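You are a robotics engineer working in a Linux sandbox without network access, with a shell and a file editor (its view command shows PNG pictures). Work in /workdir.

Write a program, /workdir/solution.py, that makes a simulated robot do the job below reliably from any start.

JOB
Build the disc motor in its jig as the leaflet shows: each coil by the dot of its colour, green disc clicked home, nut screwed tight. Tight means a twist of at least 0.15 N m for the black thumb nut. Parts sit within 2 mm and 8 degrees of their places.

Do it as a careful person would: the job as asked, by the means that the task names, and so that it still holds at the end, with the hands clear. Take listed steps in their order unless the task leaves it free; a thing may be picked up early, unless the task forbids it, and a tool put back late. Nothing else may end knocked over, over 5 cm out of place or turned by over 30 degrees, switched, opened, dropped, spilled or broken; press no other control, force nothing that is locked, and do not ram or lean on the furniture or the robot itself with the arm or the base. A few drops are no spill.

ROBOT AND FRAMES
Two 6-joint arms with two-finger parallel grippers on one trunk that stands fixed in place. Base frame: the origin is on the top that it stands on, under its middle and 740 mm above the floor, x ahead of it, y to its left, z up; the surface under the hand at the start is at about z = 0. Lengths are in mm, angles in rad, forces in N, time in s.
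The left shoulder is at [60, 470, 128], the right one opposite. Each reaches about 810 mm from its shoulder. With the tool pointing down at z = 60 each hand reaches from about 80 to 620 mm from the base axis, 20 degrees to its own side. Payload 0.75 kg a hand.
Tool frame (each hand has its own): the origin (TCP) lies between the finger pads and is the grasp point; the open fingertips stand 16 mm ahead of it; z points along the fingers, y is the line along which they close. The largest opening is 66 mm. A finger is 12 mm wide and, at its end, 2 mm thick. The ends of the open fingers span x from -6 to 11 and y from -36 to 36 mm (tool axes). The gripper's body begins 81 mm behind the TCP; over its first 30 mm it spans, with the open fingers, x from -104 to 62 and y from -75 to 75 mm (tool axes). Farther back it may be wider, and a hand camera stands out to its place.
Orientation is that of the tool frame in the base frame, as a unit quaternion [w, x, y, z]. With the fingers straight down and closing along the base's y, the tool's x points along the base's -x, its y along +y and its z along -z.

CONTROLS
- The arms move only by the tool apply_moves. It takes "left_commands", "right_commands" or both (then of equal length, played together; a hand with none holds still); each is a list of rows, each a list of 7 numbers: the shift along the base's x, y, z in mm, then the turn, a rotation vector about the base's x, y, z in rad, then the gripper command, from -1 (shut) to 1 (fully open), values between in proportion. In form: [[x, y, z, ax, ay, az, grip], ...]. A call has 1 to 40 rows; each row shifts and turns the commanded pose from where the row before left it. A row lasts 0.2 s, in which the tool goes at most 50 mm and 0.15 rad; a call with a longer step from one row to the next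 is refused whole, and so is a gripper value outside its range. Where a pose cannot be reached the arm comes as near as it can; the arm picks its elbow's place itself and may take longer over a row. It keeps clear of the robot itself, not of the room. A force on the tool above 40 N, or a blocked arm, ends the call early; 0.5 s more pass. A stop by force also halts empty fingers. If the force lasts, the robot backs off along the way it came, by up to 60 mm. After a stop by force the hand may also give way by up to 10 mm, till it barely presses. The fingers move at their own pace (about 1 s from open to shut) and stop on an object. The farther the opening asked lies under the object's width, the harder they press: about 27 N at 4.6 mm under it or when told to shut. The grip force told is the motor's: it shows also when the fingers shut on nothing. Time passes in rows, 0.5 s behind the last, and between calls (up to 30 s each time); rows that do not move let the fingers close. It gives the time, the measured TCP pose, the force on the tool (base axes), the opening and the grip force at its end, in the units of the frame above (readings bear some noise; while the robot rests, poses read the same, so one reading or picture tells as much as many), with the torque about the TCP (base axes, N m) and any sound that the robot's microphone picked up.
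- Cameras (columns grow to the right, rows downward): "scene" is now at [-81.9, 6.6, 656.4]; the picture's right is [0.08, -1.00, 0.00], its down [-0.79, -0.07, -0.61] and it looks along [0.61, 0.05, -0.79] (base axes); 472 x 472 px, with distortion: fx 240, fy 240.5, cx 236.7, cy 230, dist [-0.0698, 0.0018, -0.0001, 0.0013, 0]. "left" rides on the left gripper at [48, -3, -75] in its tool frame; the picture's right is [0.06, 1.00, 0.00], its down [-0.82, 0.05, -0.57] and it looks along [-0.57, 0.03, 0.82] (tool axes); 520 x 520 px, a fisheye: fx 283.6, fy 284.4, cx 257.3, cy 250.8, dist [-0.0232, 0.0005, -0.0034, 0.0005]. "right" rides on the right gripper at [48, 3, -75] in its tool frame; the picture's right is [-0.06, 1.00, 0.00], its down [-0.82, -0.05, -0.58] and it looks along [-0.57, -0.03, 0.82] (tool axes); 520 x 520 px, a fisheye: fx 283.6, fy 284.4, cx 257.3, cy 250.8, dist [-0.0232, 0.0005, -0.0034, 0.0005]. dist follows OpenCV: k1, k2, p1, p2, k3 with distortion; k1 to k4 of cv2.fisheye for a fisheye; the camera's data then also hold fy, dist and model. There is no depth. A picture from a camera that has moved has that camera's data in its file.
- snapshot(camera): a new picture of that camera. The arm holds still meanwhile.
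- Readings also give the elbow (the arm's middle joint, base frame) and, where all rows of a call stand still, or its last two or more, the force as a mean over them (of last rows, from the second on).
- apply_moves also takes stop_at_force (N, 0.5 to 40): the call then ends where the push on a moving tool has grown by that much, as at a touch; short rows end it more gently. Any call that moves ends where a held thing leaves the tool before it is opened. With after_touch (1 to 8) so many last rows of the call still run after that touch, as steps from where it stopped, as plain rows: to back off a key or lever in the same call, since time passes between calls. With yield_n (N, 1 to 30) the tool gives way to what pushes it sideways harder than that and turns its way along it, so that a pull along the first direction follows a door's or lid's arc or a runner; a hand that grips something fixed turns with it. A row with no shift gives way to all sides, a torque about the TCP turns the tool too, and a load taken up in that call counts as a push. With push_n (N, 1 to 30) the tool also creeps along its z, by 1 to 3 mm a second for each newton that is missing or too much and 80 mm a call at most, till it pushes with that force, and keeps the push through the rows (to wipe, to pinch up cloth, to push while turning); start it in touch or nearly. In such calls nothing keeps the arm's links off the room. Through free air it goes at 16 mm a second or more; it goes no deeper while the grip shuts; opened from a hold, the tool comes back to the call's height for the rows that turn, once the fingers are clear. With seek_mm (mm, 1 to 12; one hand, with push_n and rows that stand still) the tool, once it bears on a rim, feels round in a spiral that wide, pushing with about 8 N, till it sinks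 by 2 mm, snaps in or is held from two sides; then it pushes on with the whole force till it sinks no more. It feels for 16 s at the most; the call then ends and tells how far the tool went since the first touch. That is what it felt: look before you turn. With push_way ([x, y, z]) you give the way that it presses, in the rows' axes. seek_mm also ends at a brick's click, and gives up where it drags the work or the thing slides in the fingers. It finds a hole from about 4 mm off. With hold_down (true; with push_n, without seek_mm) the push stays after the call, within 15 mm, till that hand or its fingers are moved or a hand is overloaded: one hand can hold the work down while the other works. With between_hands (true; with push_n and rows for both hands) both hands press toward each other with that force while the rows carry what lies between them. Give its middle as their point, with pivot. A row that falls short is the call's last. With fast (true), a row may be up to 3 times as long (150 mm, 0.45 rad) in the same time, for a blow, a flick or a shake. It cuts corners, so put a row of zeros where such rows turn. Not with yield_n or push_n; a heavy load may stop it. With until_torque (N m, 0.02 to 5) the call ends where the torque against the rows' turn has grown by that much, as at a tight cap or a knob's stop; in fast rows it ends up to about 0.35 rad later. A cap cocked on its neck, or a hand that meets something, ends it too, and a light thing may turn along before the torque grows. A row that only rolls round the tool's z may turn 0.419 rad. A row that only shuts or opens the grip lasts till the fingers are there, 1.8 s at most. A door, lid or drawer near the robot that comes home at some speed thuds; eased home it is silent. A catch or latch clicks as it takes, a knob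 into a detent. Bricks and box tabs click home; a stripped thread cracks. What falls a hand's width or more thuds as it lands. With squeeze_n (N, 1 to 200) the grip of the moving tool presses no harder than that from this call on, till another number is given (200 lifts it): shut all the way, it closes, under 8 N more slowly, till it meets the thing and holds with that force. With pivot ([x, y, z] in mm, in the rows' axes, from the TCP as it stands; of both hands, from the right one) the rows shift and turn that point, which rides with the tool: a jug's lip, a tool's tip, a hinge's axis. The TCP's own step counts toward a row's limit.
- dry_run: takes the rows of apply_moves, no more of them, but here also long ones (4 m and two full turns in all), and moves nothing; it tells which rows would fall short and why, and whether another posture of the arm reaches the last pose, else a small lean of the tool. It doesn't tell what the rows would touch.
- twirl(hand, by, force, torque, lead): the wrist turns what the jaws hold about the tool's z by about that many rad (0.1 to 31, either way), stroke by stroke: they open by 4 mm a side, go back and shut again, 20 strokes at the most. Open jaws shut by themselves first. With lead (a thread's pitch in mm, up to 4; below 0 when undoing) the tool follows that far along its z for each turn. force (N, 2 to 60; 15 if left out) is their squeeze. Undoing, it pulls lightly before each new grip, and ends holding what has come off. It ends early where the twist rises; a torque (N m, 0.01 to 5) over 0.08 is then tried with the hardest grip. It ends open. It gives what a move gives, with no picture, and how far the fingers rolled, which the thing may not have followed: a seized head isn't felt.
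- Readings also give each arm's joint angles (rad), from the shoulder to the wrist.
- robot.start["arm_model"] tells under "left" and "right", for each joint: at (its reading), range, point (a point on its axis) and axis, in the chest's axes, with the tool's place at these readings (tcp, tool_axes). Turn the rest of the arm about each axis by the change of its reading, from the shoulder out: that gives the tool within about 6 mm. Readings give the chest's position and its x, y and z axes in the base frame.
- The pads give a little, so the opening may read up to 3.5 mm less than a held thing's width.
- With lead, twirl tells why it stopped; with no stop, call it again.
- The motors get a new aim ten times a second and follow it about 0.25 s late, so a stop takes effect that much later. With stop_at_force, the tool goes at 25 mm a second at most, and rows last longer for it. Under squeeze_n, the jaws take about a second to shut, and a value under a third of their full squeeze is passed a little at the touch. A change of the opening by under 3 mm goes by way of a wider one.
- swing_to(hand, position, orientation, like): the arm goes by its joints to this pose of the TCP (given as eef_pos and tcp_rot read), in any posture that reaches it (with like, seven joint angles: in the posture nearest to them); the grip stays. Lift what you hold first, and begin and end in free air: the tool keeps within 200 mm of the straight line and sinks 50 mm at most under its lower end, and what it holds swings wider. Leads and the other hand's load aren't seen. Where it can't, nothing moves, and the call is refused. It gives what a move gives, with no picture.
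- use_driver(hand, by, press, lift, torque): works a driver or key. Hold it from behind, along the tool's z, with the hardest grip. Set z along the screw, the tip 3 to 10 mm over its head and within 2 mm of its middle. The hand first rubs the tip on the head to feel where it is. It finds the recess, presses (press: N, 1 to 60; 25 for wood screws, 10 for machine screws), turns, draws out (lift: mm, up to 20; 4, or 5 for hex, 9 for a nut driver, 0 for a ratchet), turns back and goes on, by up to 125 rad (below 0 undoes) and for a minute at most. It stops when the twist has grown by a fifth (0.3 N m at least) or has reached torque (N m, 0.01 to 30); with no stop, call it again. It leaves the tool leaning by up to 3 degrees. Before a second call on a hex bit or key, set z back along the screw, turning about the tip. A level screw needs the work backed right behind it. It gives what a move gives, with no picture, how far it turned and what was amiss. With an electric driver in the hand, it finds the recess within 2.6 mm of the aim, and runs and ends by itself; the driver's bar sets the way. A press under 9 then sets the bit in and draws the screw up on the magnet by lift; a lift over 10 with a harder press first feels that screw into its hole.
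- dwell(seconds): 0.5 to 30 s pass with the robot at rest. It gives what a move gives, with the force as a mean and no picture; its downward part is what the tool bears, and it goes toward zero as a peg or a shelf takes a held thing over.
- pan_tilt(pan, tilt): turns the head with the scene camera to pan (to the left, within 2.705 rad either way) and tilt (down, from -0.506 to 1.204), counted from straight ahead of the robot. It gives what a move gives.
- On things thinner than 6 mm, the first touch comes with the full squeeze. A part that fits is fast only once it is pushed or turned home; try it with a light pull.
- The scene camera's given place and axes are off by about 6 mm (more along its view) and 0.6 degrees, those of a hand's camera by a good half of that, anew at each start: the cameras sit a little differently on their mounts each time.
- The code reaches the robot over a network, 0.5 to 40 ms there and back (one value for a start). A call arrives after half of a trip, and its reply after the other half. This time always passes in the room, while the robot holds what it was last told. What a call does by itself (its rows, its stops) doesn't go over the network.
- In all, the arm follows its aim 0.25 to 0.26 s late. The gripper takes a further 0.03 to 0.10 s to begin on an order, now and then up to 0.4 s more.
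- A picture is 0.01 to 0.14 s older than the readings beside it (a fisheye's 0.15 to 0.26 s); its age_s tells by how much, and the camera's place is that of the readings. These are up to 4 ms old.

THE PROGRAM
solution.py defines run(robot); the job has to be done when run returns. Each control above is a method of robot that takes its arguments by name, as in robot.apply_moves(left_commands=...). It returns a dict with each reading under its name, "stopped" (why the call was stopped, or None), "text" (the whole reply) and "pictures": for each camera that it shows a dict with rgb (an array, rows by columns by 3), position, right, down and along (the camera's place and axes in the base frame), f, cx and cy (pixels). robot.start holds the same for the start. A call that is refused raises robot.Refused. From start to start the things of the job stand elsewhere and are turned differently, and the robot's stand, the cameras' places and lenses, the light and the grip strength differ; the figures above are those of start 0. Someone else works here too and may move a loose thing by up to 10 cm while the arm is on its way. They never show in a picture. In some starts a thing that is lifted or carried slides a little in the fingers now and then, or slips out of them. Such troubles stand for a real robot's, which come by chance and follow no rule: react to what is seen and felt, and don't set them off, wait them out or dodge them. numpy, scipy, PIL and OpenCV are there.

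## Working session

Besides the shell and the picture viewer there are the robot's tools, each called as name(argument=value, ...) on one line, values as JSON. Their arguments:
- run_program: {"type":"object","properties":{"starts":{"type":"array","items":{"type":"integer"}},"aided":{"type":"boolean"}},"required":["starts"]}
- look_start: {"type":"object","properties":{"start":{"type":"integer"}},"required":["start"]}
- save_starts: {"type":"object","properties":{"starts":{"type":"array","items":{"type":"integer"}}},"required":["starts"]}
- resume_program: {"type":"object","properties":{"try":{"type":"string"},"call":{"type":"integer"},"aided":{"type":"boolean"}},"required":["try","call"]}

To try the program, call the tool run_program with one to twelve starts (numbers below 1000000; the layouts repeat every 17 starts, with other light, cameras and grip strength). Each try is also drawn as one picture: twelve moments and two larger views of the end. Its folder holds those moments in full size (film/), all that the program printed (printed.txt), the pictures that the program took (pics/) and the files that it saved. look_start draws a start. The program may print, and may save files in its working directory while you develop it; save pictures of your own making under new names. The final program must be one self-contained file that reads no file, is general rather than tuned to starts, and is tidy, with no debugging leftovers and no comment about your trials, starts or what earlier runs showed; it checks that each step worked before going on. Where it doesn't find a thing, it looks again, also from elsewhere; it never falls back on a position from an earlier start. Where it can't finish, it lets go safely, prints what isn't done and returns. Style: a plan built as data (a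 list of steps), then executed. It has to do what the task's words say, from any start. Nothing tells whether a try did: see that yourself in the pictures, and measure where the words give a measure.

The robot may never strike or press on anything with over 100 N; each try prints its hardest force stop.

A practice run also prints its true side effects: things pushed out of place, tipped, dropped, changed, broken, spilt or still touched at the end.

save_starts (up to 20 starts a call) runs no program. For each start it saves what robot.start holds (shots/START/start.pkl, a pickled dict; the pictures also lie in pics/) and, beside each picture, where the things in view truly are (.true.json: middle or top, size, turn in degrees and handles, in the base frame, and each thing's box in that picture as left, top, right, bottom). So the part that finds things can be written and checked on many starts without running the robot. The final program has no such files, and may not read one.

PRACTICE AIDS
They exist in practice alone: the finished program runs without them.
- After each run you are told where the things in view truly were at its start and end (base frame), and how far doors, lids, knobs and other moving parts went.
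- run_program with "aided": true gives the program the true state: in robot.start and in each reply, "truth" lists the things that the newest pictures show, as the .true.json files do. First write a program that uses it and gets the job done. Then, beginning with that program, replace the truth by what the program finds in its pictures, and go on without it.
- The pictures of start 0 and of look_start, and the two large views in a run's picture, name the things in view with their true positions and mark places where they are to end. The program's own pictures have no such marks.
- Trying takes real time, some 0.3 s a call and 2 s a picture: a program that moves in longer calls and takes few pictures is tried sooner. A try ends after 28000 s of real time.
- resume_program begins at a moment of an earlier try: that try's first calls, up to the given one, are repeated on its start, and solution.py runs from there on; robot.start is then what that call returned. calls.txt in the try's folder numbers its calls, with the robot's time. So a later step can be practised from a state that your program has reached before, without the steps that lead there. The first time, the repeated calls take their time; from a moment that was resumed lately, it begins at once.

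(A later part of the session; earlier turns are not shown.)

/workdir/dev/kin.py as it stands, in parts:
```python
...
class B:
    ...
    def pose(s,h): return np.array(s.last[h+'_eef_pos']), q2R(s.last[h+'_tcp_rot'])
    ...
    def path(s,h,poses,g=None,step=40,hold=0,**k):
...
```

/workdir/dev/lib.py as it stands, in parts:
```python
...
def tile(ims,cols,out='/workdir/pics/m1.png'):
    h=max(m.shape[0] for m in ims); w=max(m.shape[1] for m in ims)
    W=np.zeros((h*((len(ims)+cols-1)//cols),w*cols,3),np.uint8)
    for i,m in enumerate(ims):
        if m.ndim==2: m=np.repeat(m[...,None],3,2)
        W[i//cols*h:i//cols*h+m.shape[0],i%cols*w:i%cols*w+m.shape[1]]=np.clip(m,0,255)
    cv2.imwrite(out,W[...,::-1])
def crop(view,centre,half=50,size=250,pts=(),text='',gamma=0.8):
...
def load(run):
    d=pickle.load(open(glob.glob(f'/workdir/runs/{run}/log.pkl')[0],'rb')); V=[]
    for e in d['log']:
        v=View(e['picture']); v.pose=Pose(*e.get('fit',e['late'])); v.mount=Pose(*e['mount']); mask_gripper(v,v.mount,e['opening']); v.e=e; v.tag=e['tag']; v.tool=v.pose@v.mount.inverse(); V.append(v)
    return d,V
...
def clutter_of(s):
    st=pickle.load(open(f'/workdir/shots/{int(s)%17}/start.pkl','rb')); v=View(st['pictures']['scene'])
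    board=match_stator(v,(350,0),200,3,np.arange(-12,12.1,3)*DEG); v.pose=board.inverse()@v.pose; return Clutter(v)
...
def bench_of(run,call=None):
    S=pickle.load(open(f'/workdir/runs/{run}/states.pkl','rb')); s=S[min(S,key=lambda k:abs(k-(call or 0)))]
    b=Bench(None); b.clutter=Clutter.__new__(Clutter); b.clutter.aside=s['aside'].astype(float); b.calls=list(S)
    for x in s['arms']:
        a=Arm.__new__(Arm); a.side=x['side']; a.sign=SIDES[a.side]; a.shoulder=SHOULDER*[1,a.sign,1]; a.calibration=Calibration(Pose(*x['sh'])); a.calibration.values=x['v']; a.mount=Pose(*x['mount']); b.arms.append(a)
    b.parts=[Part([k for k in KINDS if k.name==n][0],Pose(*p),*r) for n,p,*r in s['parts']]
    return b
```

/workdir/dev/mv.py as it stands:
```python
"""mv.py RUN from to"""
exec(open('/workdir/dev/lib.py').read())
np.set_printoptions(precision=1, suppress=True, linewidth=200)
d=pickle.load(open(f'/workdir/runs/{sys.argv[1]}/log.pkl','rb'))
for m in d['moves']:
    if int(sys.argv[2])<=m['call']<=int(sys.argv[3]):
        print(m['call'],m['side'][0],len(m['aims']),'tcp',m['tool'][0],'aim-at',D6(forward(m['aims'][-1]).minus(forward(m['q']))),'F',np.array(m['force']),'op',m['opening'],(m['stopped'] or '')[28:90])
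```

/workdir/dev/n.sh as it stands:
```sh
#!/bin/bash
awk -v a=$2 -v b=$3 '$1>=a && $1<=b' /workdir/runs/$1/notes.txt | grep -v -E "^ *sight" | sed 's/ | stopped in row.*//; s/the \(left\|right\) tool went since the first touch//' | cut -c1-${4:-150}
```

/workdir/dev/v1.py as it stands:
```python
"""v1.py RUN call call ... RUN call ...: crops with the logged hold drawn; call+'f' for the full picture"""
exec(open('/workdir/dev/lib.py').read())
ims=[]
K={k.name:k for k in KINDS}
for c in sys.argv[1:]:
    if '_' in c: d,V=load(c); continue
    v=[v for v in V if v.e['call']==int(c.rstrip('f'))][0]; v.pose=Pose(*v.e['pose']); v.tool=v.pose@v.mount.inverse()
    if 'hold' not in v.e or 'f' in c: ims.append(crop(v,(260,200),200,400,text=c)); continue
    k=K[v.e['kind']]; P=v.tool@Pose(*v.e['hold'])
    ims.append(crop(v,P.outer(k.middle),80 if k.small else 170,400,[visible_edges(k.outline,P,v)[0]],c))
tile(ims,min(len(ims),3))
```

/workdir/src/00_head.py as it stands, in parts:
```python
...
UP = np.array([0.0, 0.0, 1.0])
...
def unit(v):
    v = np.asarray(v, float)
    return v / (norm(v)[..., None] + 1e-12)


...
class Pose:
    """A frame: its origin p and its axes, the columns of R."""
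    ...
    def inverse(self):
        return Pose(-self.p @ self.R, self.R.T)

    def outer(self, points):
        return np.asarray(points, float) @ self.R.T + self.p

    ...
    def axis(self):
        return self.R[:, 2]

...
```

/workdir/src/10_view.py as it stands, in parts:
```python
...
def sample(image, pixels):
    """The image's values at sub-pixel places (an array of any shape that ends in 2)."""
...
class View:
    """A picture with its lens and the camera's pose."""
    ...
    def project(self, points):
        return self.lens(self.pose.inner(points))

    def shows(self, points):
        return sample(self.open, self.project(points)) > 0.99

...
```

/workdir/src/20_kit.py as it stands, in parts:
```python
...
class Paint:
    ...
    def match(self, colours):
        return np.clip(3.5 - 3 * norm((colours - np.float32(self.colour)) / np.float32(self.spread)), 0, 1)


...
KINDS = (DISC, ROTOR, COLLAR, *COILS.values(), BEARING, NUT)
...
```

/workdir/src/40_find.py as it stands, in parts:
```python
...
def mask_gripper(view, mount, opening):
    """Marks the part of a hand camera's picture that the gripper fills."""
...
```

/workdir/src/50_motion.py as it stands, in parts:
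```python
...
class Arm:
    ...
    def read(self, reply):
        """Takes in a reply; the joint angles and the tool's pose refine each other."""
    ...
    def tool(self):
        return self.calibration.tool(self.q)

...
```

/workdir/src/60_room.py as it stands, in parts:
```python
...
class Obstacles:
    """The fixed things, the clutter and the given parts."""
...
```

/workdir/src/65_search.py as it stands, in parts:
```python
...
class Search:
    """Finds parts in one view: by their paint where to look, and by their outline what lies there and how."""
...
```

View /workdir/pics/m1.png

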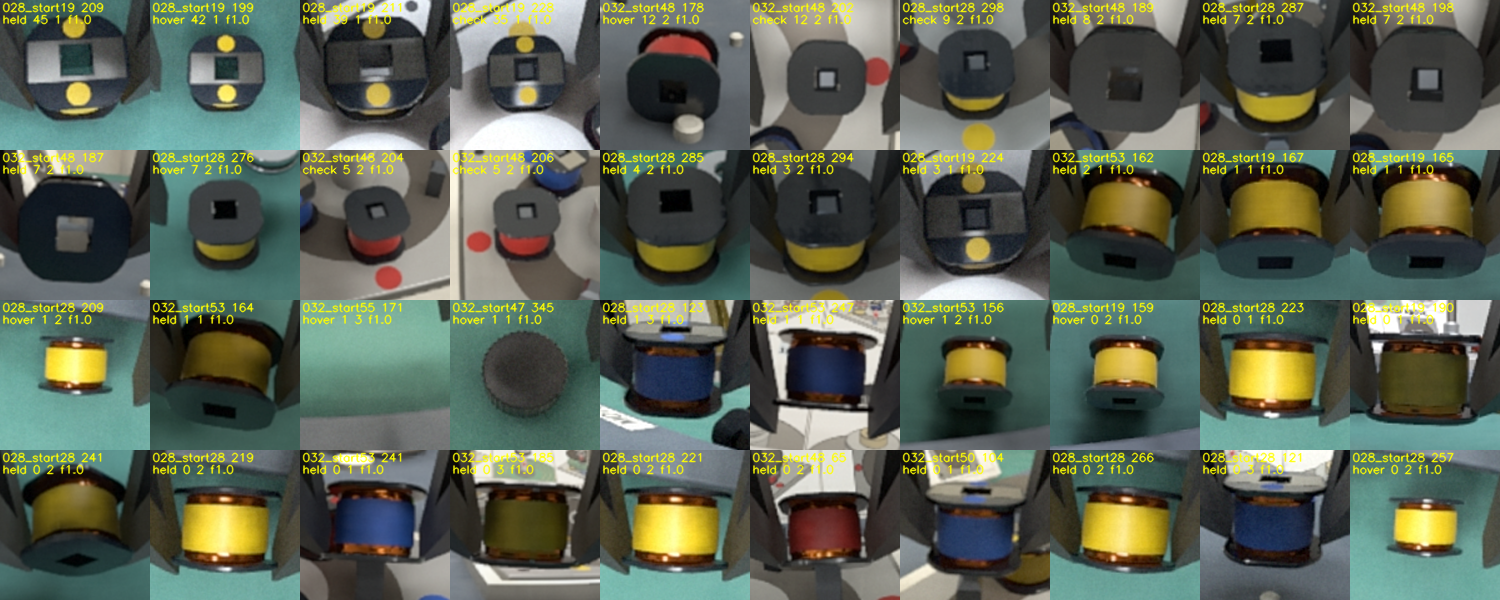

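```bash
cd /workdir && cat dev/resume.py dev/build.py dev/ed.py dev/drop.py dev/x1.py; cat src/00_head.py src/30_arm.py src/40_find.py
```

```text
"""python dev/resume.py TRY CALL [more dev files]: builds a solution that goes on from the state saved at that call."""
import sys,pickle,zlib,base64,subprocess
S=pickle.load(open(f'/workdir/runs/{sys.argv[1]}/states.pkl','rb'))
if len(sys.argv)<3 or int(sys.argv[2]) not in S: print({k:sum(p[4] for p in s['parts']) for k,s in S.items()}); sys.exit()
open('/workdir/dev/_resume.py','w').write(f'''import zlib, base64
STATE = pickle.loads(zlib.decompress(base64.b64decode({base64.b64encode(zlib.compress(pickle.dumps(S[int(sys.argv[2])])))!r})))
def _run(robot):
    b = Bench(robot); b.clutter = Clutter.__new__(Clutter); b.clutter.aside = STATE['aside'].astype(float)
    for s in STATE['arms']:
        a = Arm(robot, s['side'], Pose()); c = a.calibration; c.shoulder, c.values, c.sightings = Pose(*s['sh']), s['v'], s['si']; a.mount, a.aim, a.grip = Pose(*s['mount']), s['aim'], s['grip']; b.arms.append(a)
    b.parts = [Part([k for k in KINDS if k.name == n][0], Pose(*p), *r) for n, p, *r in STATE['parts']]
    for step in PLAN[sum(p.mounted for p in b.parts):][:STEPS]: Mounting(b, step).carry_out()
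STEPS = 11
_tap = Tap.__init__
def tap(s, robot):
    _tap(s, robot)
    if 'left_eef_pos' not in s.start: s.start = dict(s.start, **robot.dwell(seconds=0.5))
Tap.__init__ = tap
''')
subprocess.run(['python','/workdir/dev/build.py','log.py','_resume.py']+sys.argv[3:])
import glob,sys
parts=[open(f).read().rstrip('\n') for f in sorted(glob.glob('/workdir/src/[0-9]*.py'))]
parts+=[open('/workdir/dev/'+f).read().rstrip('\n') for f in sys.argv[1:]]
src='\n\n\n'.join(parts)+'\n'
compile(src,'solution.py','exec')
open('/workdir/solution.py','w').write(src); print(len(src.split('\n')),'lines')
def sub(p,old,new):
    p='/workdir/'+p; s=open(p).read(); assert s.count(old)==1,(p,old,s.count(old)); open(p,'w').write(s.replace(old,new))
def between(p,a,b,new):
    p='/workdir/'+p; s=open(p).read(); i=s.index(a); j=s.index(b,i) if b else len(s); open(p,'w').write(s[:i]+new+s[j:])
RNG = np.random.default_rng(); DROP = [0]
_bring = Mounting.bring
def bring(self, target):
    DROP[0] = not getattr(self, 'dropped', 0) and RNG.random() < (0.3 if self.kind.keyed else 0.5)
    self.dropped = getattr(self, 'dropped', 0) or DROP[0]
    return _bring(self, target)
Mounting.bring = bring
_send2 = Arm.send
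def send2(self, aims, **k):
    if not DROP[0]: return _send2(self, aims, **k)
    DROP[0] = 0; i = RNG.integers(1, max(len(aims) - 4, 2))
    _send2(self, aims[:i]); self.grip = self.opening + 9; _send2(self, aims[i:i + 3]); self.grip = 0; _send2(self, 2 * [self.aim])
    BENCH[0].note('SETBACK DROP', TAG[0][:4]); return False
Arm.send = send2
CAP = 3300
"""x1.py RUN...: replays station looks and examine pairs"""
exec(open('/workdir/dev/lib.py').read())
np.set_printoptions(precision=0)
Bench.note=lambda *a,**k:None
def go(run):
    d,V=load(run); b=bench_of(run); b.parts=[]; out=[]; ims=[]
    for v in V: v.pose=Pose(*v.e['pose']); v.ray=(v.pose@v.mount.inverse()).R@(-.5,0,.866)
    for v in [v for v in V if v.tag==''][-8:]:
        for p in b.search(v,False).parts(b.loose_kinds): b.take_note(p,LIKELY)
    all_parts=b.parts; K={k.name:k for k in KINDS}
    for a,c in zip(V,V[1:]):
        if not a.tag or 'hold' in a.e or 'hold' in c.e: continue
        k=K[a.tag]; t=np.linalg.lstsq(np.c_[a.ray,-c.ray],c.pose.p-a.pose.p,rcond=None)[0]; X=a.pose.p+t[0]*a.ray
        if norm(X-c.pose.p-t[1]*c.ray)>8 or abs(t-120-k.radius).max()>50 or abs(t-190).max()<12: continue
        near=[p for p in all_parts if norm(p.middle-X)<25 and p.kind is k]
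        b.parts=[p for p in all_parts if norm(p.middle-X)>25]
        part=near[0] if near else Part(k,Pose(X-k.middle))
        t0=time.time(); o=second_opinion(part,[b.search(v,True) for v in (a,c)],KINDS)
        out.append(f"{run} {a.e['call']} {k.name} {part.merit:.2f} {part.pose.tilt/DEG:.0f} -> {o.kind.name} {o.middle} {o.pose.tilt/DEG:.0f} {heading(o.pose.axis)/DEG:.0f} {o.merit:.2f} {time.time()-t0:.0f}s")
        ims+=[crop(v,o.middle,(k.radius+15)*284/norm(o.middle-v.pose.p),120,[visible_edges(o.kind.outline,o.pose,v)[0][::2]],run[9:]+' '+str(v.e['call'])) for v in (a,c)]
    return out,ims
import multiprocessing as mp
ims=[]
with mp.Pool(2) as P:
    for o,i in P.imap(go,sys.argv[1:]): print(*o,sep='\n') if o else 0; ims+=i
tile(ims,10)
"""Builds the disc motor in its jig, in the order of the leaflet.

All work is done in the board's frame: the origin lies on the table under the shaft, x points to
the leaflet, y to the left and z up (mm, rad).  Each arm learns where its hand truly is by looking
at the stator.  Parts are found by fitting their outlines to pictures, where they lie and again in
the fingers.  A part that leans, lies on its side or on its back, or is out of reach of the arm
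that can mount it, is first set down where that arm can take it properly.
"""
from contextlib import suppress
from copy import copy
from dataclasses import dataclass
from functools import cached_property, lru_cache
from itertools import product
from typing import Callable

import cv2
import numpy as np
from scipy import ndimage
from scipy.spatial.transform import Rotation

DEG = np.pi / 180
UP = np.array([0.0, 0.0, 1.0])


class Setback(Exception):
    """An attempt went wrong; the step may be tried afresh."""


# ---------------------------------------------------------------- geometry

def rot_x(a):
    c, s = np.cos(a), np.sin(a)
    return np.array([[1, 0, 0], [0, c, -s], [0, s, c]])


def rot_y(a):
    c, s = np.cos(a), np.sin(a)
    return np.array([[c, 0, s], [0, 1, 0], [-s, 0, c]])


def rot_z(a):
    c, s = np.cos(a), np.sin(a)
    return np.array([[c, -s, 0], [s, c, 0], [0, 0, 1]])


def turn(vector):
    return cv2.Rodrigues(np.array(vector, float))[0]


def turn_vector(matrix):
    return Rotation.from_matrix(matrix).as_rotvec()


def norm(v):
    return np.linalg.norm(v, axis=-1)


def unit(v):
    v = np.asarray(v, float)
    return v / (norm(v)[..., None] + 1e-12)


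def heading(v):
    return np.arctan2(v[1], v[0])


def wrap(angle, period=2 * np.pi):
    return (angle + period / 2) % period - period / 2


def evenly(count):
    return np.linspace(0, 2 * np.pi, count, endpoint=False)


def gap(aside, above):
    """The signed distance from a column, given those from its flank and from its top."""
    return np.hypot(np.maximum(aside, 0), np.maximum(above, 0)) + np.minimum(np.maximum(aside, above), 0)


def column_distance(points, columns):
    """Each point's signed distance from the nearest of these upright cylinders (x, y, radius, top)."""
    return gap(norm(points[:, None, :2] - columns[:, :2]) - columns[:, 2], points[:, 2:] - columns[:, 3]).min(1)


class Pose:
    """A frame: its origin p and its axes, the columns of R."""

    def __init__(self, p=(0, 0, 0), R=np.eye(3)):
        self.p, self.R = np.array(p, float), R

    def __matmul__(self, other):
        return Pose(self.p + self.R @ other.p, self.R @ other.R)

    def inverse(self):
        return Pose(-self.p @ self.R, self.R.T)

    def outer(self, points):
        return np.asarray(points, float) @ self.R.T + self.p

    def inner(self, points):
        return (np.asarray(points, float) - self.p) @ self.R

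    def shifted(self, shift):
        return Pose(self.p + shift, self.R)

    def raised(self, height):
        return self.shifted(height * UP)

    def nudged(self, step):
        """Shifted by step[:3] and turned by step[3:] about its own origin, in outer axes."""
        return Pose(self.p + step[:3], turn(step[3:]) @ self.R)

    def minus(self, other):
        return np.r_[self.p - other.p, turn_vector(self.R @ other.R.T)]

    @property
    def axis(self):
        return self.R[:, 2]

    @property
    def tilt(self):
        return np.arccos(np.clip(self.R[2, 2], -1, 1))
# ---------------------------------------------------------------- an arm's build

UPPER_ARM = np.array([59.55, 0.0, 300.0])
FOREARM = 300.0
FOREARM_RADIUS = 40.0
HAND = 199.75
JOINT_LOW = np.array([-2.9, -1.2, 0.62, -2.0, 0.3, -2.9])
JOINT_HIGH = np.array([2.9, 1.15, 2.75, 2.0, 2.1, 2.9])
DOWN = np.diag([-1.0, 1.0, -1.0])
FULL_OPENING = 66.0
TIP = 16.0
PAD_X = 2.7
FINGER_EDGES = (((-13.56, 2, -31.7), (-1.7, 0, 15.85), 24), ((-1.7, 0, 15.85), (7.25, 0, 15.8), 10),
                ((8.2, 2, 15.8), (16.8, 16.5, -23.7), 20))
GRIPPER_BODY = np.array([(x, y, z) for z in (-81, -125) for x in (-40, 10, 62) for y in (-75, -25, 25, 75)]
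                        + [(x, y, z) for z in (-95, -165) for x in (-110, -75) for y in (-35, 0, 35)]
                        + [(x, y, -200) for x in (-35, 35) for y in (-35, 35)], float)


def chain(q):
    """Joint axes, points on them, and the tool's pose, seen from the shoulder."""
    axes, points = [], []
    pose = Pose()
    links = ((2, 0 * UP), (1, UPPER_ARM), (1, FOREARM * UP), (2, 0 * UP), (1, 0 * UP), (2, HAND * UP))
    for angle, (axis, link) in zip(q, links):
        axes.append(pose.R[:, axis])
        points.append(pose.p)
        R = pose.R @ (rot_z if axis == 2 else rot_y)(angle)
        pose = Pose(pose.p + R @ link, R)
    return np.array(axes), np.array(points), pose


def forward(q):
    return chain(q)[2]


def jacobian(q, point=(0, 0, 0)):
    """How a point that rides on the tool shifts and turns with the joints."""
    axes, points, tool = chain(q)
    return np.c_[np.cross(axes, tool.outer(point) - points), axes].T


def inverse(tool):
    """Joint angles for a tool pose; a pose out of reach leaves the elbow just beyond its range."""
    wrist = tool.p - HAND * tool.axis
    upper, crook = norm(UPPER_ARM), np.arctan2(UPPER_ARM[0], UPPER_ARM[2])
    bend = np.arccos(np.clip((wrist @ wrist - upper ** 2 - FOREARM ** 2) / (2 * upper * FOREARM), -1, 1))
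    bend = max(bend, JOINT_LOW[2] - crook - 1e-6)
    lean = np.arctan2(norm(wrist[:2]), wrist[2]) - np.arctan2(FOREARM * np.sin(bend), upper + FOREARM * np.cos(bend))
    rest = (rot_z(heading(wrist)) @ rot_y(lean + bend)).T @ tool.R
    return np.array([heading(wrist), lean - crook, bend + crook, np.arctan2(rest[1, 2], rest[0, 2]),
                     np.arccos(np.clip(rest[2, 2], -1, 1)), np.arctan2(rest[2, 1], -rest[2, 0])])


def in_range(q):
    return bool(np.all((q > JOINT_LOW) & (q < JOINT_HIGH)))


def weight_torques(q):
    """What the arm's own weight asks of each joint, in N m."""
    axes, points, tool = chain(q)
    masses = ((1, 0.8, 0.7 * points[2]), (2, 0.75, 0.4 * points[2] + 0.6 * points[3]),
              (5, 0.8, tool.outer([-10, 0, -110])))
    return sum((np.arange(6) <= last) * (axes * np.cross(centre - points, -0.00981 * mass * UP)).sum(1)
               for last, mass, centre in masses)


def finger_section(z):
    """A finger's span along the tool's x, and its thickness, at this place along the tool's z."""
    back = TIP - z
    return -1.9 - min(0.25 * back, 19), 7.3 + min(0.24 * back, 19), 2.2 + min(0.36 * back, 24)


def finger_points(opening, levels):
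    """Points on both fingers' skin, as an array by finger."""
    one = np.array([(x, opening / 2 + y, z) for z in levels for low, high, thick in [finger_section(z)]
                    for x in (low, (low + high) / 2, high) for y in (0, thick)])
    return np.array([one, one * [1, -1, 1]])


def finger_outline(opening):
    shift = np.array([0, opening / 2, 0])
    return Outline(np.vstack([line((a + shift) * [1, side, 1], (b + shift) * [1, side, 1], count)
                              for side in (1, -1) for a, b, count in FINGER_EDGES]))


class Calibration:
    """Where the tool truly is for given joint readings, learnt from sightings of the stator.

    The unknowns: the shoulder's place, each joint's zero, its give under the arm's weight, and the
    tool's seat on the wrist.
    """
    SPREAD = np.array([12, 12, 1.5, 0.04, 0.004, 0.004, 0.04, 0.04, 0.04, 1e-4, 0.001, 0.002, 0.015, 0.015, 0.03,
                       0.8, 0.8, 0.8, 0.008, 0.008, 0.008])
    SCATTER = np.diag([0.5, 0.5, 0.7, 0.002, 0.002, 0.002]) ** 2

    def __init__(self, shoulder):
        self.shoulder = shoulder
        self.values = np.zeros(len(self.SPREAD))
        self.sightings = []

    def tool(self, q, values=None):
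        v = self.values if values is None else values
        return self.shoulder.shifted(v[:3]) @ forward(q + v[3:9] + v[9:15] * weight_torques(q)) @ Pose().nudged(v[15:])

    def joints(self, tool, exact=True):
        v = self.values
        q = inverse(self.shoulder.shifted(v[:3]).inverse() @ tool @ Pose().nudged(v[15:]).inverse()) - v[3:9]
        return q - v[9:15] * weight_torques(q) if exact else q

    def learn(self, q, tool, covariance):
        expected = self.tool(q)
        slopes = np.array([self.tool(q, self.values + 0.01 * step).minus(expected) / 0.01
                           for step in np.diag(self.SPREAD)]).T
        misfit = tool.minus(expected) + slopes @ (self.values / self.SPREAD)
        self.sightings.append((slopes, misfit, np.linalg.inv(covariance + self.SCATTER)))
        trust = np.ones(len(self.sightings))
        for _ in range(3):
            rows = [(s, m, t * w) for t, (s, m, w) in zip(trust, self.sightings)]
            scaled = np.linalg.solve(np.eye(len(self.SPREAD)) + sum(s.T @ w @ s for s, _, w in rows),
                                     sum(s.T @ w @ m for s, m, w in rows))
            trust = [1 / (1 + (m - s @ scaled) @ w @ (m - s @ scaled) / 25) for s, m, w in self.sightings]
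        self.values = scaled * self.SPREAD
# ---------------------------------------------------------------- finding the stator and the fingers

def stator_template(step, yaw):
    """The stator in its jig as seen from above."""
    span = np.arange(-84, 84.1, step)
    points = ground_grid(span, span, 0) @ rot_z(yaw)
    square, radius = np.abs(points).max(-1), norm(points)
    rgb = np.empty(points.shape)
    rgb[:] = (95, 100, 110)
    rgb[square < JIG_HALF] = (235, 235, 230)
    rgb[square < 67] = (175, 170, 165)
    rgb[(radius > 28) & (radius < 50)] = (105, 95, 85)
    paints = {"red": (215, 55, 55), "yellow": (240, 205, 60), "blue": (60, 100, 205)}
    for colour, angle in POSTS:
        rgb[norm(points - on_ring(DOT_RING, angle, 0)) < 5.2] = paints[colour]
    return rgb


def match_stator(view, centre, reach, step, yaws):
    """The stator's rough pose in the view's frame."""
    def features(rgb):
        return cv2.GaussianBlur(opponent(rgb) * np.float32([1, 1.5, 1.5]), (0, 0), 0.8)

    span = step * np.arange(-round(reach / step), round(reach / step) + 1)
    wide = np.arange(span[0] - 84, span[-1] + 84.1, step)
    points = ground_grid(centre[0] + wide, centre[1] + wide, PLATE_TOP)
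    image = features(np.where(view.shows(points)[..., None], view.colours(points), 140))
    found = []
    for yaw in yaws:
        scores = cv2.matchTemplate(image, features(stator_template(step, yaw)), cv2.TM_CCOEFF_NORMED)
        i, j = np.unravel_index(scores.argmax(), scores.shape)
        found.append((Pose((centre[0] + span[i], centre[1] + span[j], 0), rot_z(yaw)), scores[i, j]))
    return max(found, key=lambda match: match[1])[0]


def find_stator(view):
    """The stator's pose in the frame of a hand camera's view, which may be off by centimetres and degrees."""
    plate = Pose(PLATE_TOP * UP)
    rough = match_stator(view, (0, 0), 60, 1.5, np.arange(-14, 14.1, 2) * DEG) @ plate
    sight, tilts = unit(rough.p - view.pose.p), (-0.05, 0, 0.05)
    guesses = [rough.nudged(np.r_[farther * sight, roll, pitch, 0]) @ plate.inverse()
               for farther in (-8, 0, 8) for roll in tilts for pitch in tilts]
    fits = [fit_outline(STATOR, guess, view, stiffness(3 * [10] + 3 * [0.06]), (7, 5, 4, 3, 2, 1.2))
            for guess in guesses]
    return max(fits, key=lambda fit: fit.evidence).pose


def find_mount(view, mount):
    """A hand camera's true pose in the tool frame, from where it sees the open fingers."""
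    view = copy(view)
    view.pose, view.open = mount, np.ones_like(view.open)
    outline, image = finger_outline(FULL_OPENING), opponent(view.smooth)
    shifts = np.stack(np.meshgrid(*3 * [np.arange(-11, 11, 0.9)]), -1).reshape(-1, 1, 3)
    pixels, normals = view.across(outline.edges[::2, :3] + shifts, outline.edges[::2, 3:])
    contrast = norm(sample(image, pixels + 1.8 * normals) - sample(image, pixels - 1.8 * normals))
    guess = Pose(shifts[np.minimum(contrast, 0.4).mean(1).argmax(), 0])
    return fit_outline(outline, guess, view, stiffness(3 * [5] + 3 * [0.003])).pose.inverse() @ mount


def mask_gripper(view, mount, opening):
    """Marks the part of a hand camera's picture that the gripper fills."""
    for finger in finger_points(opening, np.linspace(TIP, -74, 19)):
        pixels = view.lens(mount.inner(finger)).reshape(-1, 6, 2)
        for near, far in zip(pixels, pixels[1:]):
            hull = cv2.convexHull(np.round(np.vstack([near, far])).astype(np.int32))
            cv2.fillConvexPoly(view.open, hull, 0)
            cv2.polylines(view.open, [hull], True, 0, 4)
    view.open[int(view.centre[1] + 0.65 * view.focal[1]):] = 0


# ---------------------------------------------------------------- finding parts

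def shift_grid(first, second, reach, step):
    span = np.arange(-reach, reach + step / 2, step)
    return (span[:, None, None] * first + span[:, None] * second).reshape(-1, 3)


def fit_part(kind, guess, view, prior, reaches, blockers):
    if not kind.keyed:
        prior[3:, 3:] += 1e6 * np.outer(guess.axis, guess.axis)
    return fit_outline(kind.outline, guess, view, prior, reaches, blockers)


def fit_lying(kind, guess, view, blockers):
    """Fits a part that rests about so; unless it lies flat, its lean is free."""
    flat = norm(guess.axis[:2]) < 3 * DEG and kind.small
    prior = stiffness([5, 5, 1, 0.01, 0.01, 0.12] if flat else [5, 5, 1.5, 0.06, 0.06, 0.12])
    return fit_part(kind, guess, view, prior, (3, 2, 2, 1.2, 1.2), blockers)
```

```bash
cd /workdir && dev/n.sh 032_start53 140 262; python dev/mv.py 032_start53 232 250
```

```text
  146 settled [-0.4 -0.  21.4 -0.6  0.8 -0.3]
  146    at [-0.4 -0.  21.4 -0.6  0.8 -0.3]
  147    at [-0.1 -0.9 16.6 -0.9  1.3  0.1]
  148 SEEK : [0.4, 0.4, -15.7]
  148    at [ 0.2 -0.4  0.9 -0.4  1.7  0.3]
  150 held [ 0.3 -0.  -0.9 -0.2  0.3  1.2] 0.79 23.0
  150    at [ 0.5 -0.   1.5 -0.2  1.1 -0.6]
  154 check [ 0.3 -0.3  0.4  0.   0.  -0.3] 0.8
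  154 STEP yellow coil 532
  154 == yellow coil left 13.54 slant 88.48 False [-163.6  119.7   11.9] [-180.  110.   12.]
  156 hover [ 0.1  1.8 -1.8 -1.2 -3.1  0.3] 0.6
  159 at part [-0.2  0.1  0.7 -0.1  0.1  0.2]
  162 held [ 1.8  1.9 -2.7  0.   0.4  4.1] 0.57 24.2
  164 held [ 0.3  0.1 -0.5 -0.   0.5  1.4] 0.63 24.2
  167 down [ 0.1  0.8 -0.2  0.3  0.4  0.2]
  174 seen yellow coil [-184.4  102.2   11.7] 90.63 0.6 True
  174 == yellow coil left 6.9 slant 56.63 False [-184.4  102.2   11.7] [-110.   70.   15.]
  176 hover [-0.4 -0.3 -1.8 -1.9  1.1  1. ] 0.63
  180 at part [-0.6  1.6  0.3  0.5  0.2  0.3]
  183 held [-0.6 -1.2  0.7  0.   0.1 -0.4] 0.54 25.0
  185 held [ 0.9  0.2 -1.1 -0.  -0.2  0.7] 0.55 25.0
  188 down [ 1.3 -1.2  2.1  0.5 -0.9 -0.6]
  196 seen yellow coil [-110.1   69.4   24.5] 0.48 0.79 True
  196 == yellow coil right 0.38 slant 12.0 True [-110.1   69.4   24.5] [-34.6  20.   25. ]
  198 hover [-0.5 -0.1  0.6  0.   0.3  0.1] 0.74
  203 at part [-0.5  0.7 -0.3 -0.  -0.1  0.2]
  206 held [ 0.7  0.7 -0.2  0.1  0.2 -0.3] 0.81 23.0
  208 held [ 0.2 -0.  -0.2  0.   0.1  0.1] 0.81 23.0
  209 settled [-0.3 -0.3 22.1 -0.1  0.1  0.2]
  209    at [-0.3 -0.3 22.1 -0.1  0.1  0.2]
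  210    at [-0.3 -0.5 11.2 -0.9  0.4  0.4]
  211    at [-0.2  0.4  6.1 -0.2 -0.  -0.3]
  212    at [ 0.   0.2  0.4 -0.4 -0.2 -0.1]
  214 held [-0.1 -0.  -0.3 -0.   0.6  0. ] 0.84 23.0
  214    at [-0.4 -0.3  0.9 -0.3  0.4 -0.1]
  218 check [ 0.1 -0.8  0.1 -0.2  0.1 -0.4] 0.74
  218 STEP blue coil 697
  218 == blue coil left 5.08 slant 34.0 True [ 68.7 180.9  24.4] [-34.6 -20.   25. ]
  221 hover [ 0.9  0.   0.7  0.1  0.1 -0.2] 0.73
  227 at part [-0.2 -1.4  0.4 -0.1  0.3 -1.2]
  230 held [ 1.6 -1.1 -1.   0.   0.3  1.2] 0.67 25.0
  232 held [ 0.2  0.  -0.1  0.1 -0.  -0. ] 0.71 25.0
  236 settled [-0.2  0.1 22.2 -0.2 -0.  -0. ]
  236    at [-0.2  0.1 22.2 -0.2 -0.  -0. ]
  237    at [ 0.7 -0.3 16.5 -0.1 -0.1  0. ]
  238 SEEK : [-0.5, 0.3, -2.9]
  238    at [ 0.2 -0.3 13.8 -0.8 -0.4 -0.3]
  239    at [ 0.3 -0.4 13.7 -0.5 -0.4 -0.1]
  241 held [-2.4 -0.5  2.8 -0.2 28.5 -0.6] 0.6 25.0
  241    at [ 1.7 -3.8 12.8 24.2 13.9  0.3]
  243 SETBACK the left arm was stopped on its way
  245 held [-7.8  0.2 -5.5 -0.7 -2.8  3.1] 0.68 25.0
  247 held [ 2.2 -0.1  0.4 -2.2  1.4 -4.7] 0.61 25.0
  250 down [ 3.6 -3.2  7.7  0.5 -1.3 -0.7]
  257 seen blue coil [ 70.5 178.7  24.5] 0.6 0.75 True
  257 == blue coil right 4.68 slant 42.0 True [ 70.5 178.7  24.5] [-34.6 -20.   25. ]
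  260 hover [ 0.1 -0.5 -0.3  0.4 -0.2  0. ] 0.76
233 l 2 tcp [-33.6 -18.8  63.4] aim-at [-4.9 -0.1 -8.6  0.5  0.2 -0.3] F [-0.6  1.2  0.9] op 25.0 
234 l 1 tcp [-34.9 -19.9  61.6] aim-at [-5.1 -0.3 -6.5  0.8  0.4 -0.5] F [ 2.1 -1.9  0.8] op 25.0 
235 l 1 tcp [-35.7 -19.2  61.3] aim-at [-3.7 -2.2 10.2 -0.8 -0.3 -0.2] F [ 1.9 -4.4 -1.6] op 25.0 
236 l 1 tcp [-35.1 -19.8  65. ] aim-at [-3.4 -2.5 10.4 -0.9 -0.4 -0.2] F [ 0.8 -2.6 -1.5] op 25.0 
237 l 4 tcp [-34.2 -20.3  59.3] aim-at [ -5.2  -0.4 -13.    1.    0.7  -0.3] F [-1.8  4.5  6.1] op 25.0 
238 l 2 tcp [-34.8 -20.   56.6] aim-at [ -4.8  -0.6 -10.3   1.7   1.   -0.1] F [-0.8  1.4 -0.7] op 25.0 : it sank and bears again, or is held from two sides; the comm
239 l 2 tcp [-34.7 -20.3  56.5] aim-at [ -2.3  -1.7 -13.7   0.8   0.6   0. ] F [-5.1 12.7  8.9] op 25.0 
240 l 3 tcp [-34.6 -20.3  56.5] aim-at [ -2.3   4.6 -14.5   1.6   0.8  -0.1] F [1.  0.2 6. ] op 25.0 
242 l 4 tcp [-35.  -19.5  68.2] aim-at [ 1.1 -2.8 14.5 -1.6 -0.7 -0.3] F [ 0.4 -1.3 -2. ] op 25.0 
243 l 26 tcp [-6.8  8.1 99.1] aim-at [-12.1   9.8 -51.1   3.8   4.6  -0.1] F [ 2.5 -5.3 -3.3] op 25.0 ): the force on the tool passed its limit at 40 N (the reading
244 l 4 tcp [ -7.3   6.2 129.1] aim-at [ 1.  -0.2  1.2 -0.2  0.   0.2] F [ 0.2 -0.5 -2.8] op 25.0 
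246 l 16 tcp [ 57.6 181.8  47.6] aim-at [  1.4   4.  -12.7   0.9   0.8   0.6] F [-0.2 -0.7  1.1] op 25.0 
248 l 2 tcp [ 57.9 182.8  34.9] aim-at [ 1.5  4.5 -9.9  0.8  0.8  0.4] F [ 0.4 -0.4  1.2] op 25.0 
249 l 1 tcp [ 60.  180.8  31.4] aim-at [ 2.8  2.3 -8.9  0.4  0.4  0.3] F [-2.1  3.1  3.6] op 25.0 
250 l 4 tcp [ 63.1 178.6  30.8] aim-at [ -0.1   5.3 -18.3   1.5   1.5   0.2] F [-5.1  6.3 12.3] op 25.0 
```

```bash
cd /workdir && python dev/v1.py 032_start53 232 241 245 247; python - <<'E'
exec(open('/workdir/dev/lib.py').read())
d,V=load('032_start53')
b=bench_of('032_start53',218); a=b.arms[0]
for m in d['moves']:
    if m['call']==243:
        print(m['text'][:400])
        for q in m['aims']:
            t=a.calibration.tool(q); print(q, t.p, t.axis)
        print(m['q'])
E
```

```text
time: 444.2
left_eef_pos: [357.7, -63.4, 98.9]
left_tcp_rot: [0.403, 0.11, 0.843, -0.338]
left_wrist_force: [2.5, -5.3, -3.3]
left_mean force: [-4.19, 11.68, 24.52]
left_moment: [0.03, 0.05, -0.07]
left_opening: 25.0
left_grasp_force: 21.9
left_joint angles: [1.155, 0.497, 0.0, 1.698, -2.005, 0.321, 2.744]
left_elbow: [138.8, 291.0, 363.2]
right_eef_pos: [280.8, -433.9, 264.4]
right_tcp_rot: [0.00
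[-1.14  0.61  1.21  0.05  0.72 -0.12] [-33.78 -21.59 103.85] [ 0.28 -0.5  -0.82]
[-1.14  0.59  1.18  0.05  0.77 -0.12] [-34.06 -21.11 123.89] [ 0.28 -0.5  -0.82]
[-1.14  0.57  1.14  0.05  0.83 -0.11] [-34.35 -20.62 143.91] [ 0.28 -0.5  -0.82]
[-1.14  0.56  1.11  0.04  0.87 -0.11] [-34.53 -20.32 155.92] [ 0.28 -0.5  -0.82]
[-1.15  0.55  1.15  0.15  0.83 -0.21] [-24.03 -13.06 151.35] [ 0.35 -0.48 -0.81]
[-1.15  0.54  1.19  0.25  0.8  -0.32] [-14.58  -6.42 148.18] [ 0.41 -0.46 -0.79]
[-1.15  0.52  1.25  0.45  0.74 -0.52] [  4.43   3.5  151.18] [ 0.52 -0.44 -0.73]
[-1.15  0.5   1.31  0.65  0.67 -0.72] [ 18.38  10.18 156.95] [ 0.61 -0.43 -0.66]
[-1.15  0.49  1.37  0.85  0.61 -0.91] [ 26.78  13.55 163.78] [ 0.67 -0.45 -0.58]
[-1.15  0.47  1.43  1.05  0.55 -1.11] [ 29.44  14.01 169.95] [ 0.71 -0.49 -0.51]
[-1.16  0.45  1.5   1.25  0.49 -1.31] [ 26.48  12.36 173.96] [ 0.71 -0.54 -0.45]
[-1.16  0.43  1.56  1.44  0.42 -1.51] [ 18.35   9.71 174.56] [ 0.7  -0.59 -0.41]
[-1.16  0.41  1.62  1.64  0.36 -1.7 ] [  5.76   7.39 170.93] [ 0.66 -0.65 -0.38]
[-1.16  0.39  1.68  1.84  0.3  -1.9 ] [-10.32   6.77 162.67] [ 0.6  -0.7  -0.38]
[-1.16  0.43  1.69  1.92  0.3  -2.03] [-11.02   4.5  138.2 ] [ 0.59 -0.7  -0.41]
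[-1.16  0.44  1.69  2.    0.3  -2.16] [-12.38   2.92 134.03] [ 0.58 -0.71 -0.4 ]
[-1.16  0.45  1.7   2.    0.3  -2.24] [-12.81   3.94 126.66] [ 0.58 -0.7  -0.41]
[-1.16  0.46  1.7   2.    0.3  -2.33] [-13.29   5.05 119.32] [ 0.58 -0.7  -0.43]
[-1.16  0.46  1.71  2.    0.3  -2.41] [-13.8    6.24 112.  ] [ 0.58 -0.69 -0.44]
[-1.16  0.47  1.71  2.    0.3  -2.49] [-14.36   7.51 104.72] [ 0.57 -0.69 -0.45]
[-1.16  0.49  1.72  2.    0.3  -2.58] [-15.34   9.78  90.29] [ 0.57 -0.67 -0.47]
[-1.16  0.51  1.73  2.    0.3  -2.67] [-16.47  12.37  75.96] [ 0.57 -0.66 -0.49]
[-1.16  0.53  1.73  2.    0.3  -2.73] [-17.52  14.77  61.82] [ 0.56 -0.65 -0.51]
[-1.16  0.55  1.74  2.    0.3  -2.78] [-18.69  17.47  47.77] [ 0.56 -0.64 -0.53]
[-1.16  0.55  1.74  2.    0.3  -2.78] [-18.69  17.47  47.77] [ 0.56 -0.64 -0.53]
[-1.16  0.55  1.74  2.    0.3  -2.78] [-18.69  17.47  47.77] [ 0.56 -0.64 -0.53]
[-1.16  0.5   1.7   2.    0.32 -2.74]
```

```bash
cd /workdir && cp -r src src_v4 && cat > dev/g4.py <<'E'
exec(open('/workdir/dev/lib.py').read())
import os,re
K={k.name:k for k in KINDS}; ob=Obstacles(clutter_of(1),[])
def one(r):
    if not os.path.exists(r+'/log.pkl'): return []
    d=pickle.load(open(r+'/log.pkl','rb')); E={e['call']:e for e in d['log']}; out=[]
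    for l in open(r+'/notes.txt'):
        m=re.match(r'\s*(\d+) (check|hover|held) ',l)
        if m and int(m[1]) in E and 'hold' in E[int(m[1])]:
            e=E[int(m[1])]; k=K[e['kind']]
            if not k.keyed: continue
            v=View(e['picture']); v.pose=Pose(*e['pose']); mo=Pose(*e['mount']); mask_gripper(v,mo,e['opening']); P=v.pose@mo.inverse()@Pose(*e['hold'])
            s=Search(v,ob); f=P.axis@unit(v.pose.p-P.outer(19*UP)); dots=P.outer([(0,8.6,19.1),(0,-8.6,19.1)])
            dots=dots[v.shows(dots)]
            if f>0.1 and len(dots):
                p=k.paint.match(sample(s.colours,v.project(dots))).mean()
                out.append((m[2],k.name,f,p,crop(v,P.outer(k.middle),60,150,text=f"{r[-11:]} {m[1]}\n{m[2]} {p:.1f} f{f:.2f}") if p<0.6 else None))
    return out
import multiprocessing as mp
with mp.Pool(2) as P: R=sum(P.map(one,[r for a in sys.argv[1:] for r in sorted(glob.glob('/workdir/runs/'+a))]),[])
for n in ('red coil','yellow coil','blue coil'):
    for lo,hi in ((.1,.25),(.25,.5),(.5,1)):
        a=[r[3] for r in R if r[1]==n and lo<r[2]<=hi]
        if a: print(n,lo,len(a),np.percentile(a,[1,5,10,25,50]))
ims=[r[4] for r in sorted(R,key=lambda r:(r[3]-.6)*r[2]) if r[4] is not None]; print(len(ims))
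if ims: tile(ims[:50],10)
E
time python dev/g4.py '03[12]_start*' '028_start*'
```

```text
red coil 0.25 30 [0.14 0.68 0.99 1.   1.  ]
red coil 0.5 316 [0.   0.83 1.   1.   1.  ]
yellow coil 0.25 6 [0.05 0.25 0.5  1.   1.  ]
yellow coil 0.5 337 [0.   0.18 0.55 0.96 1.  ]
blue coil 0.1 19 [0.01 0.05 0.11 0.4  0.98]
blue coil 0.25 91 [0.5 0.9 1.  1.  1. ]
blue coil 0.5 245 [0.56 1.   1.   1.   1.  ]
70
real	0m28.794s
user	0m51.013s
sys	0m2.860s
```

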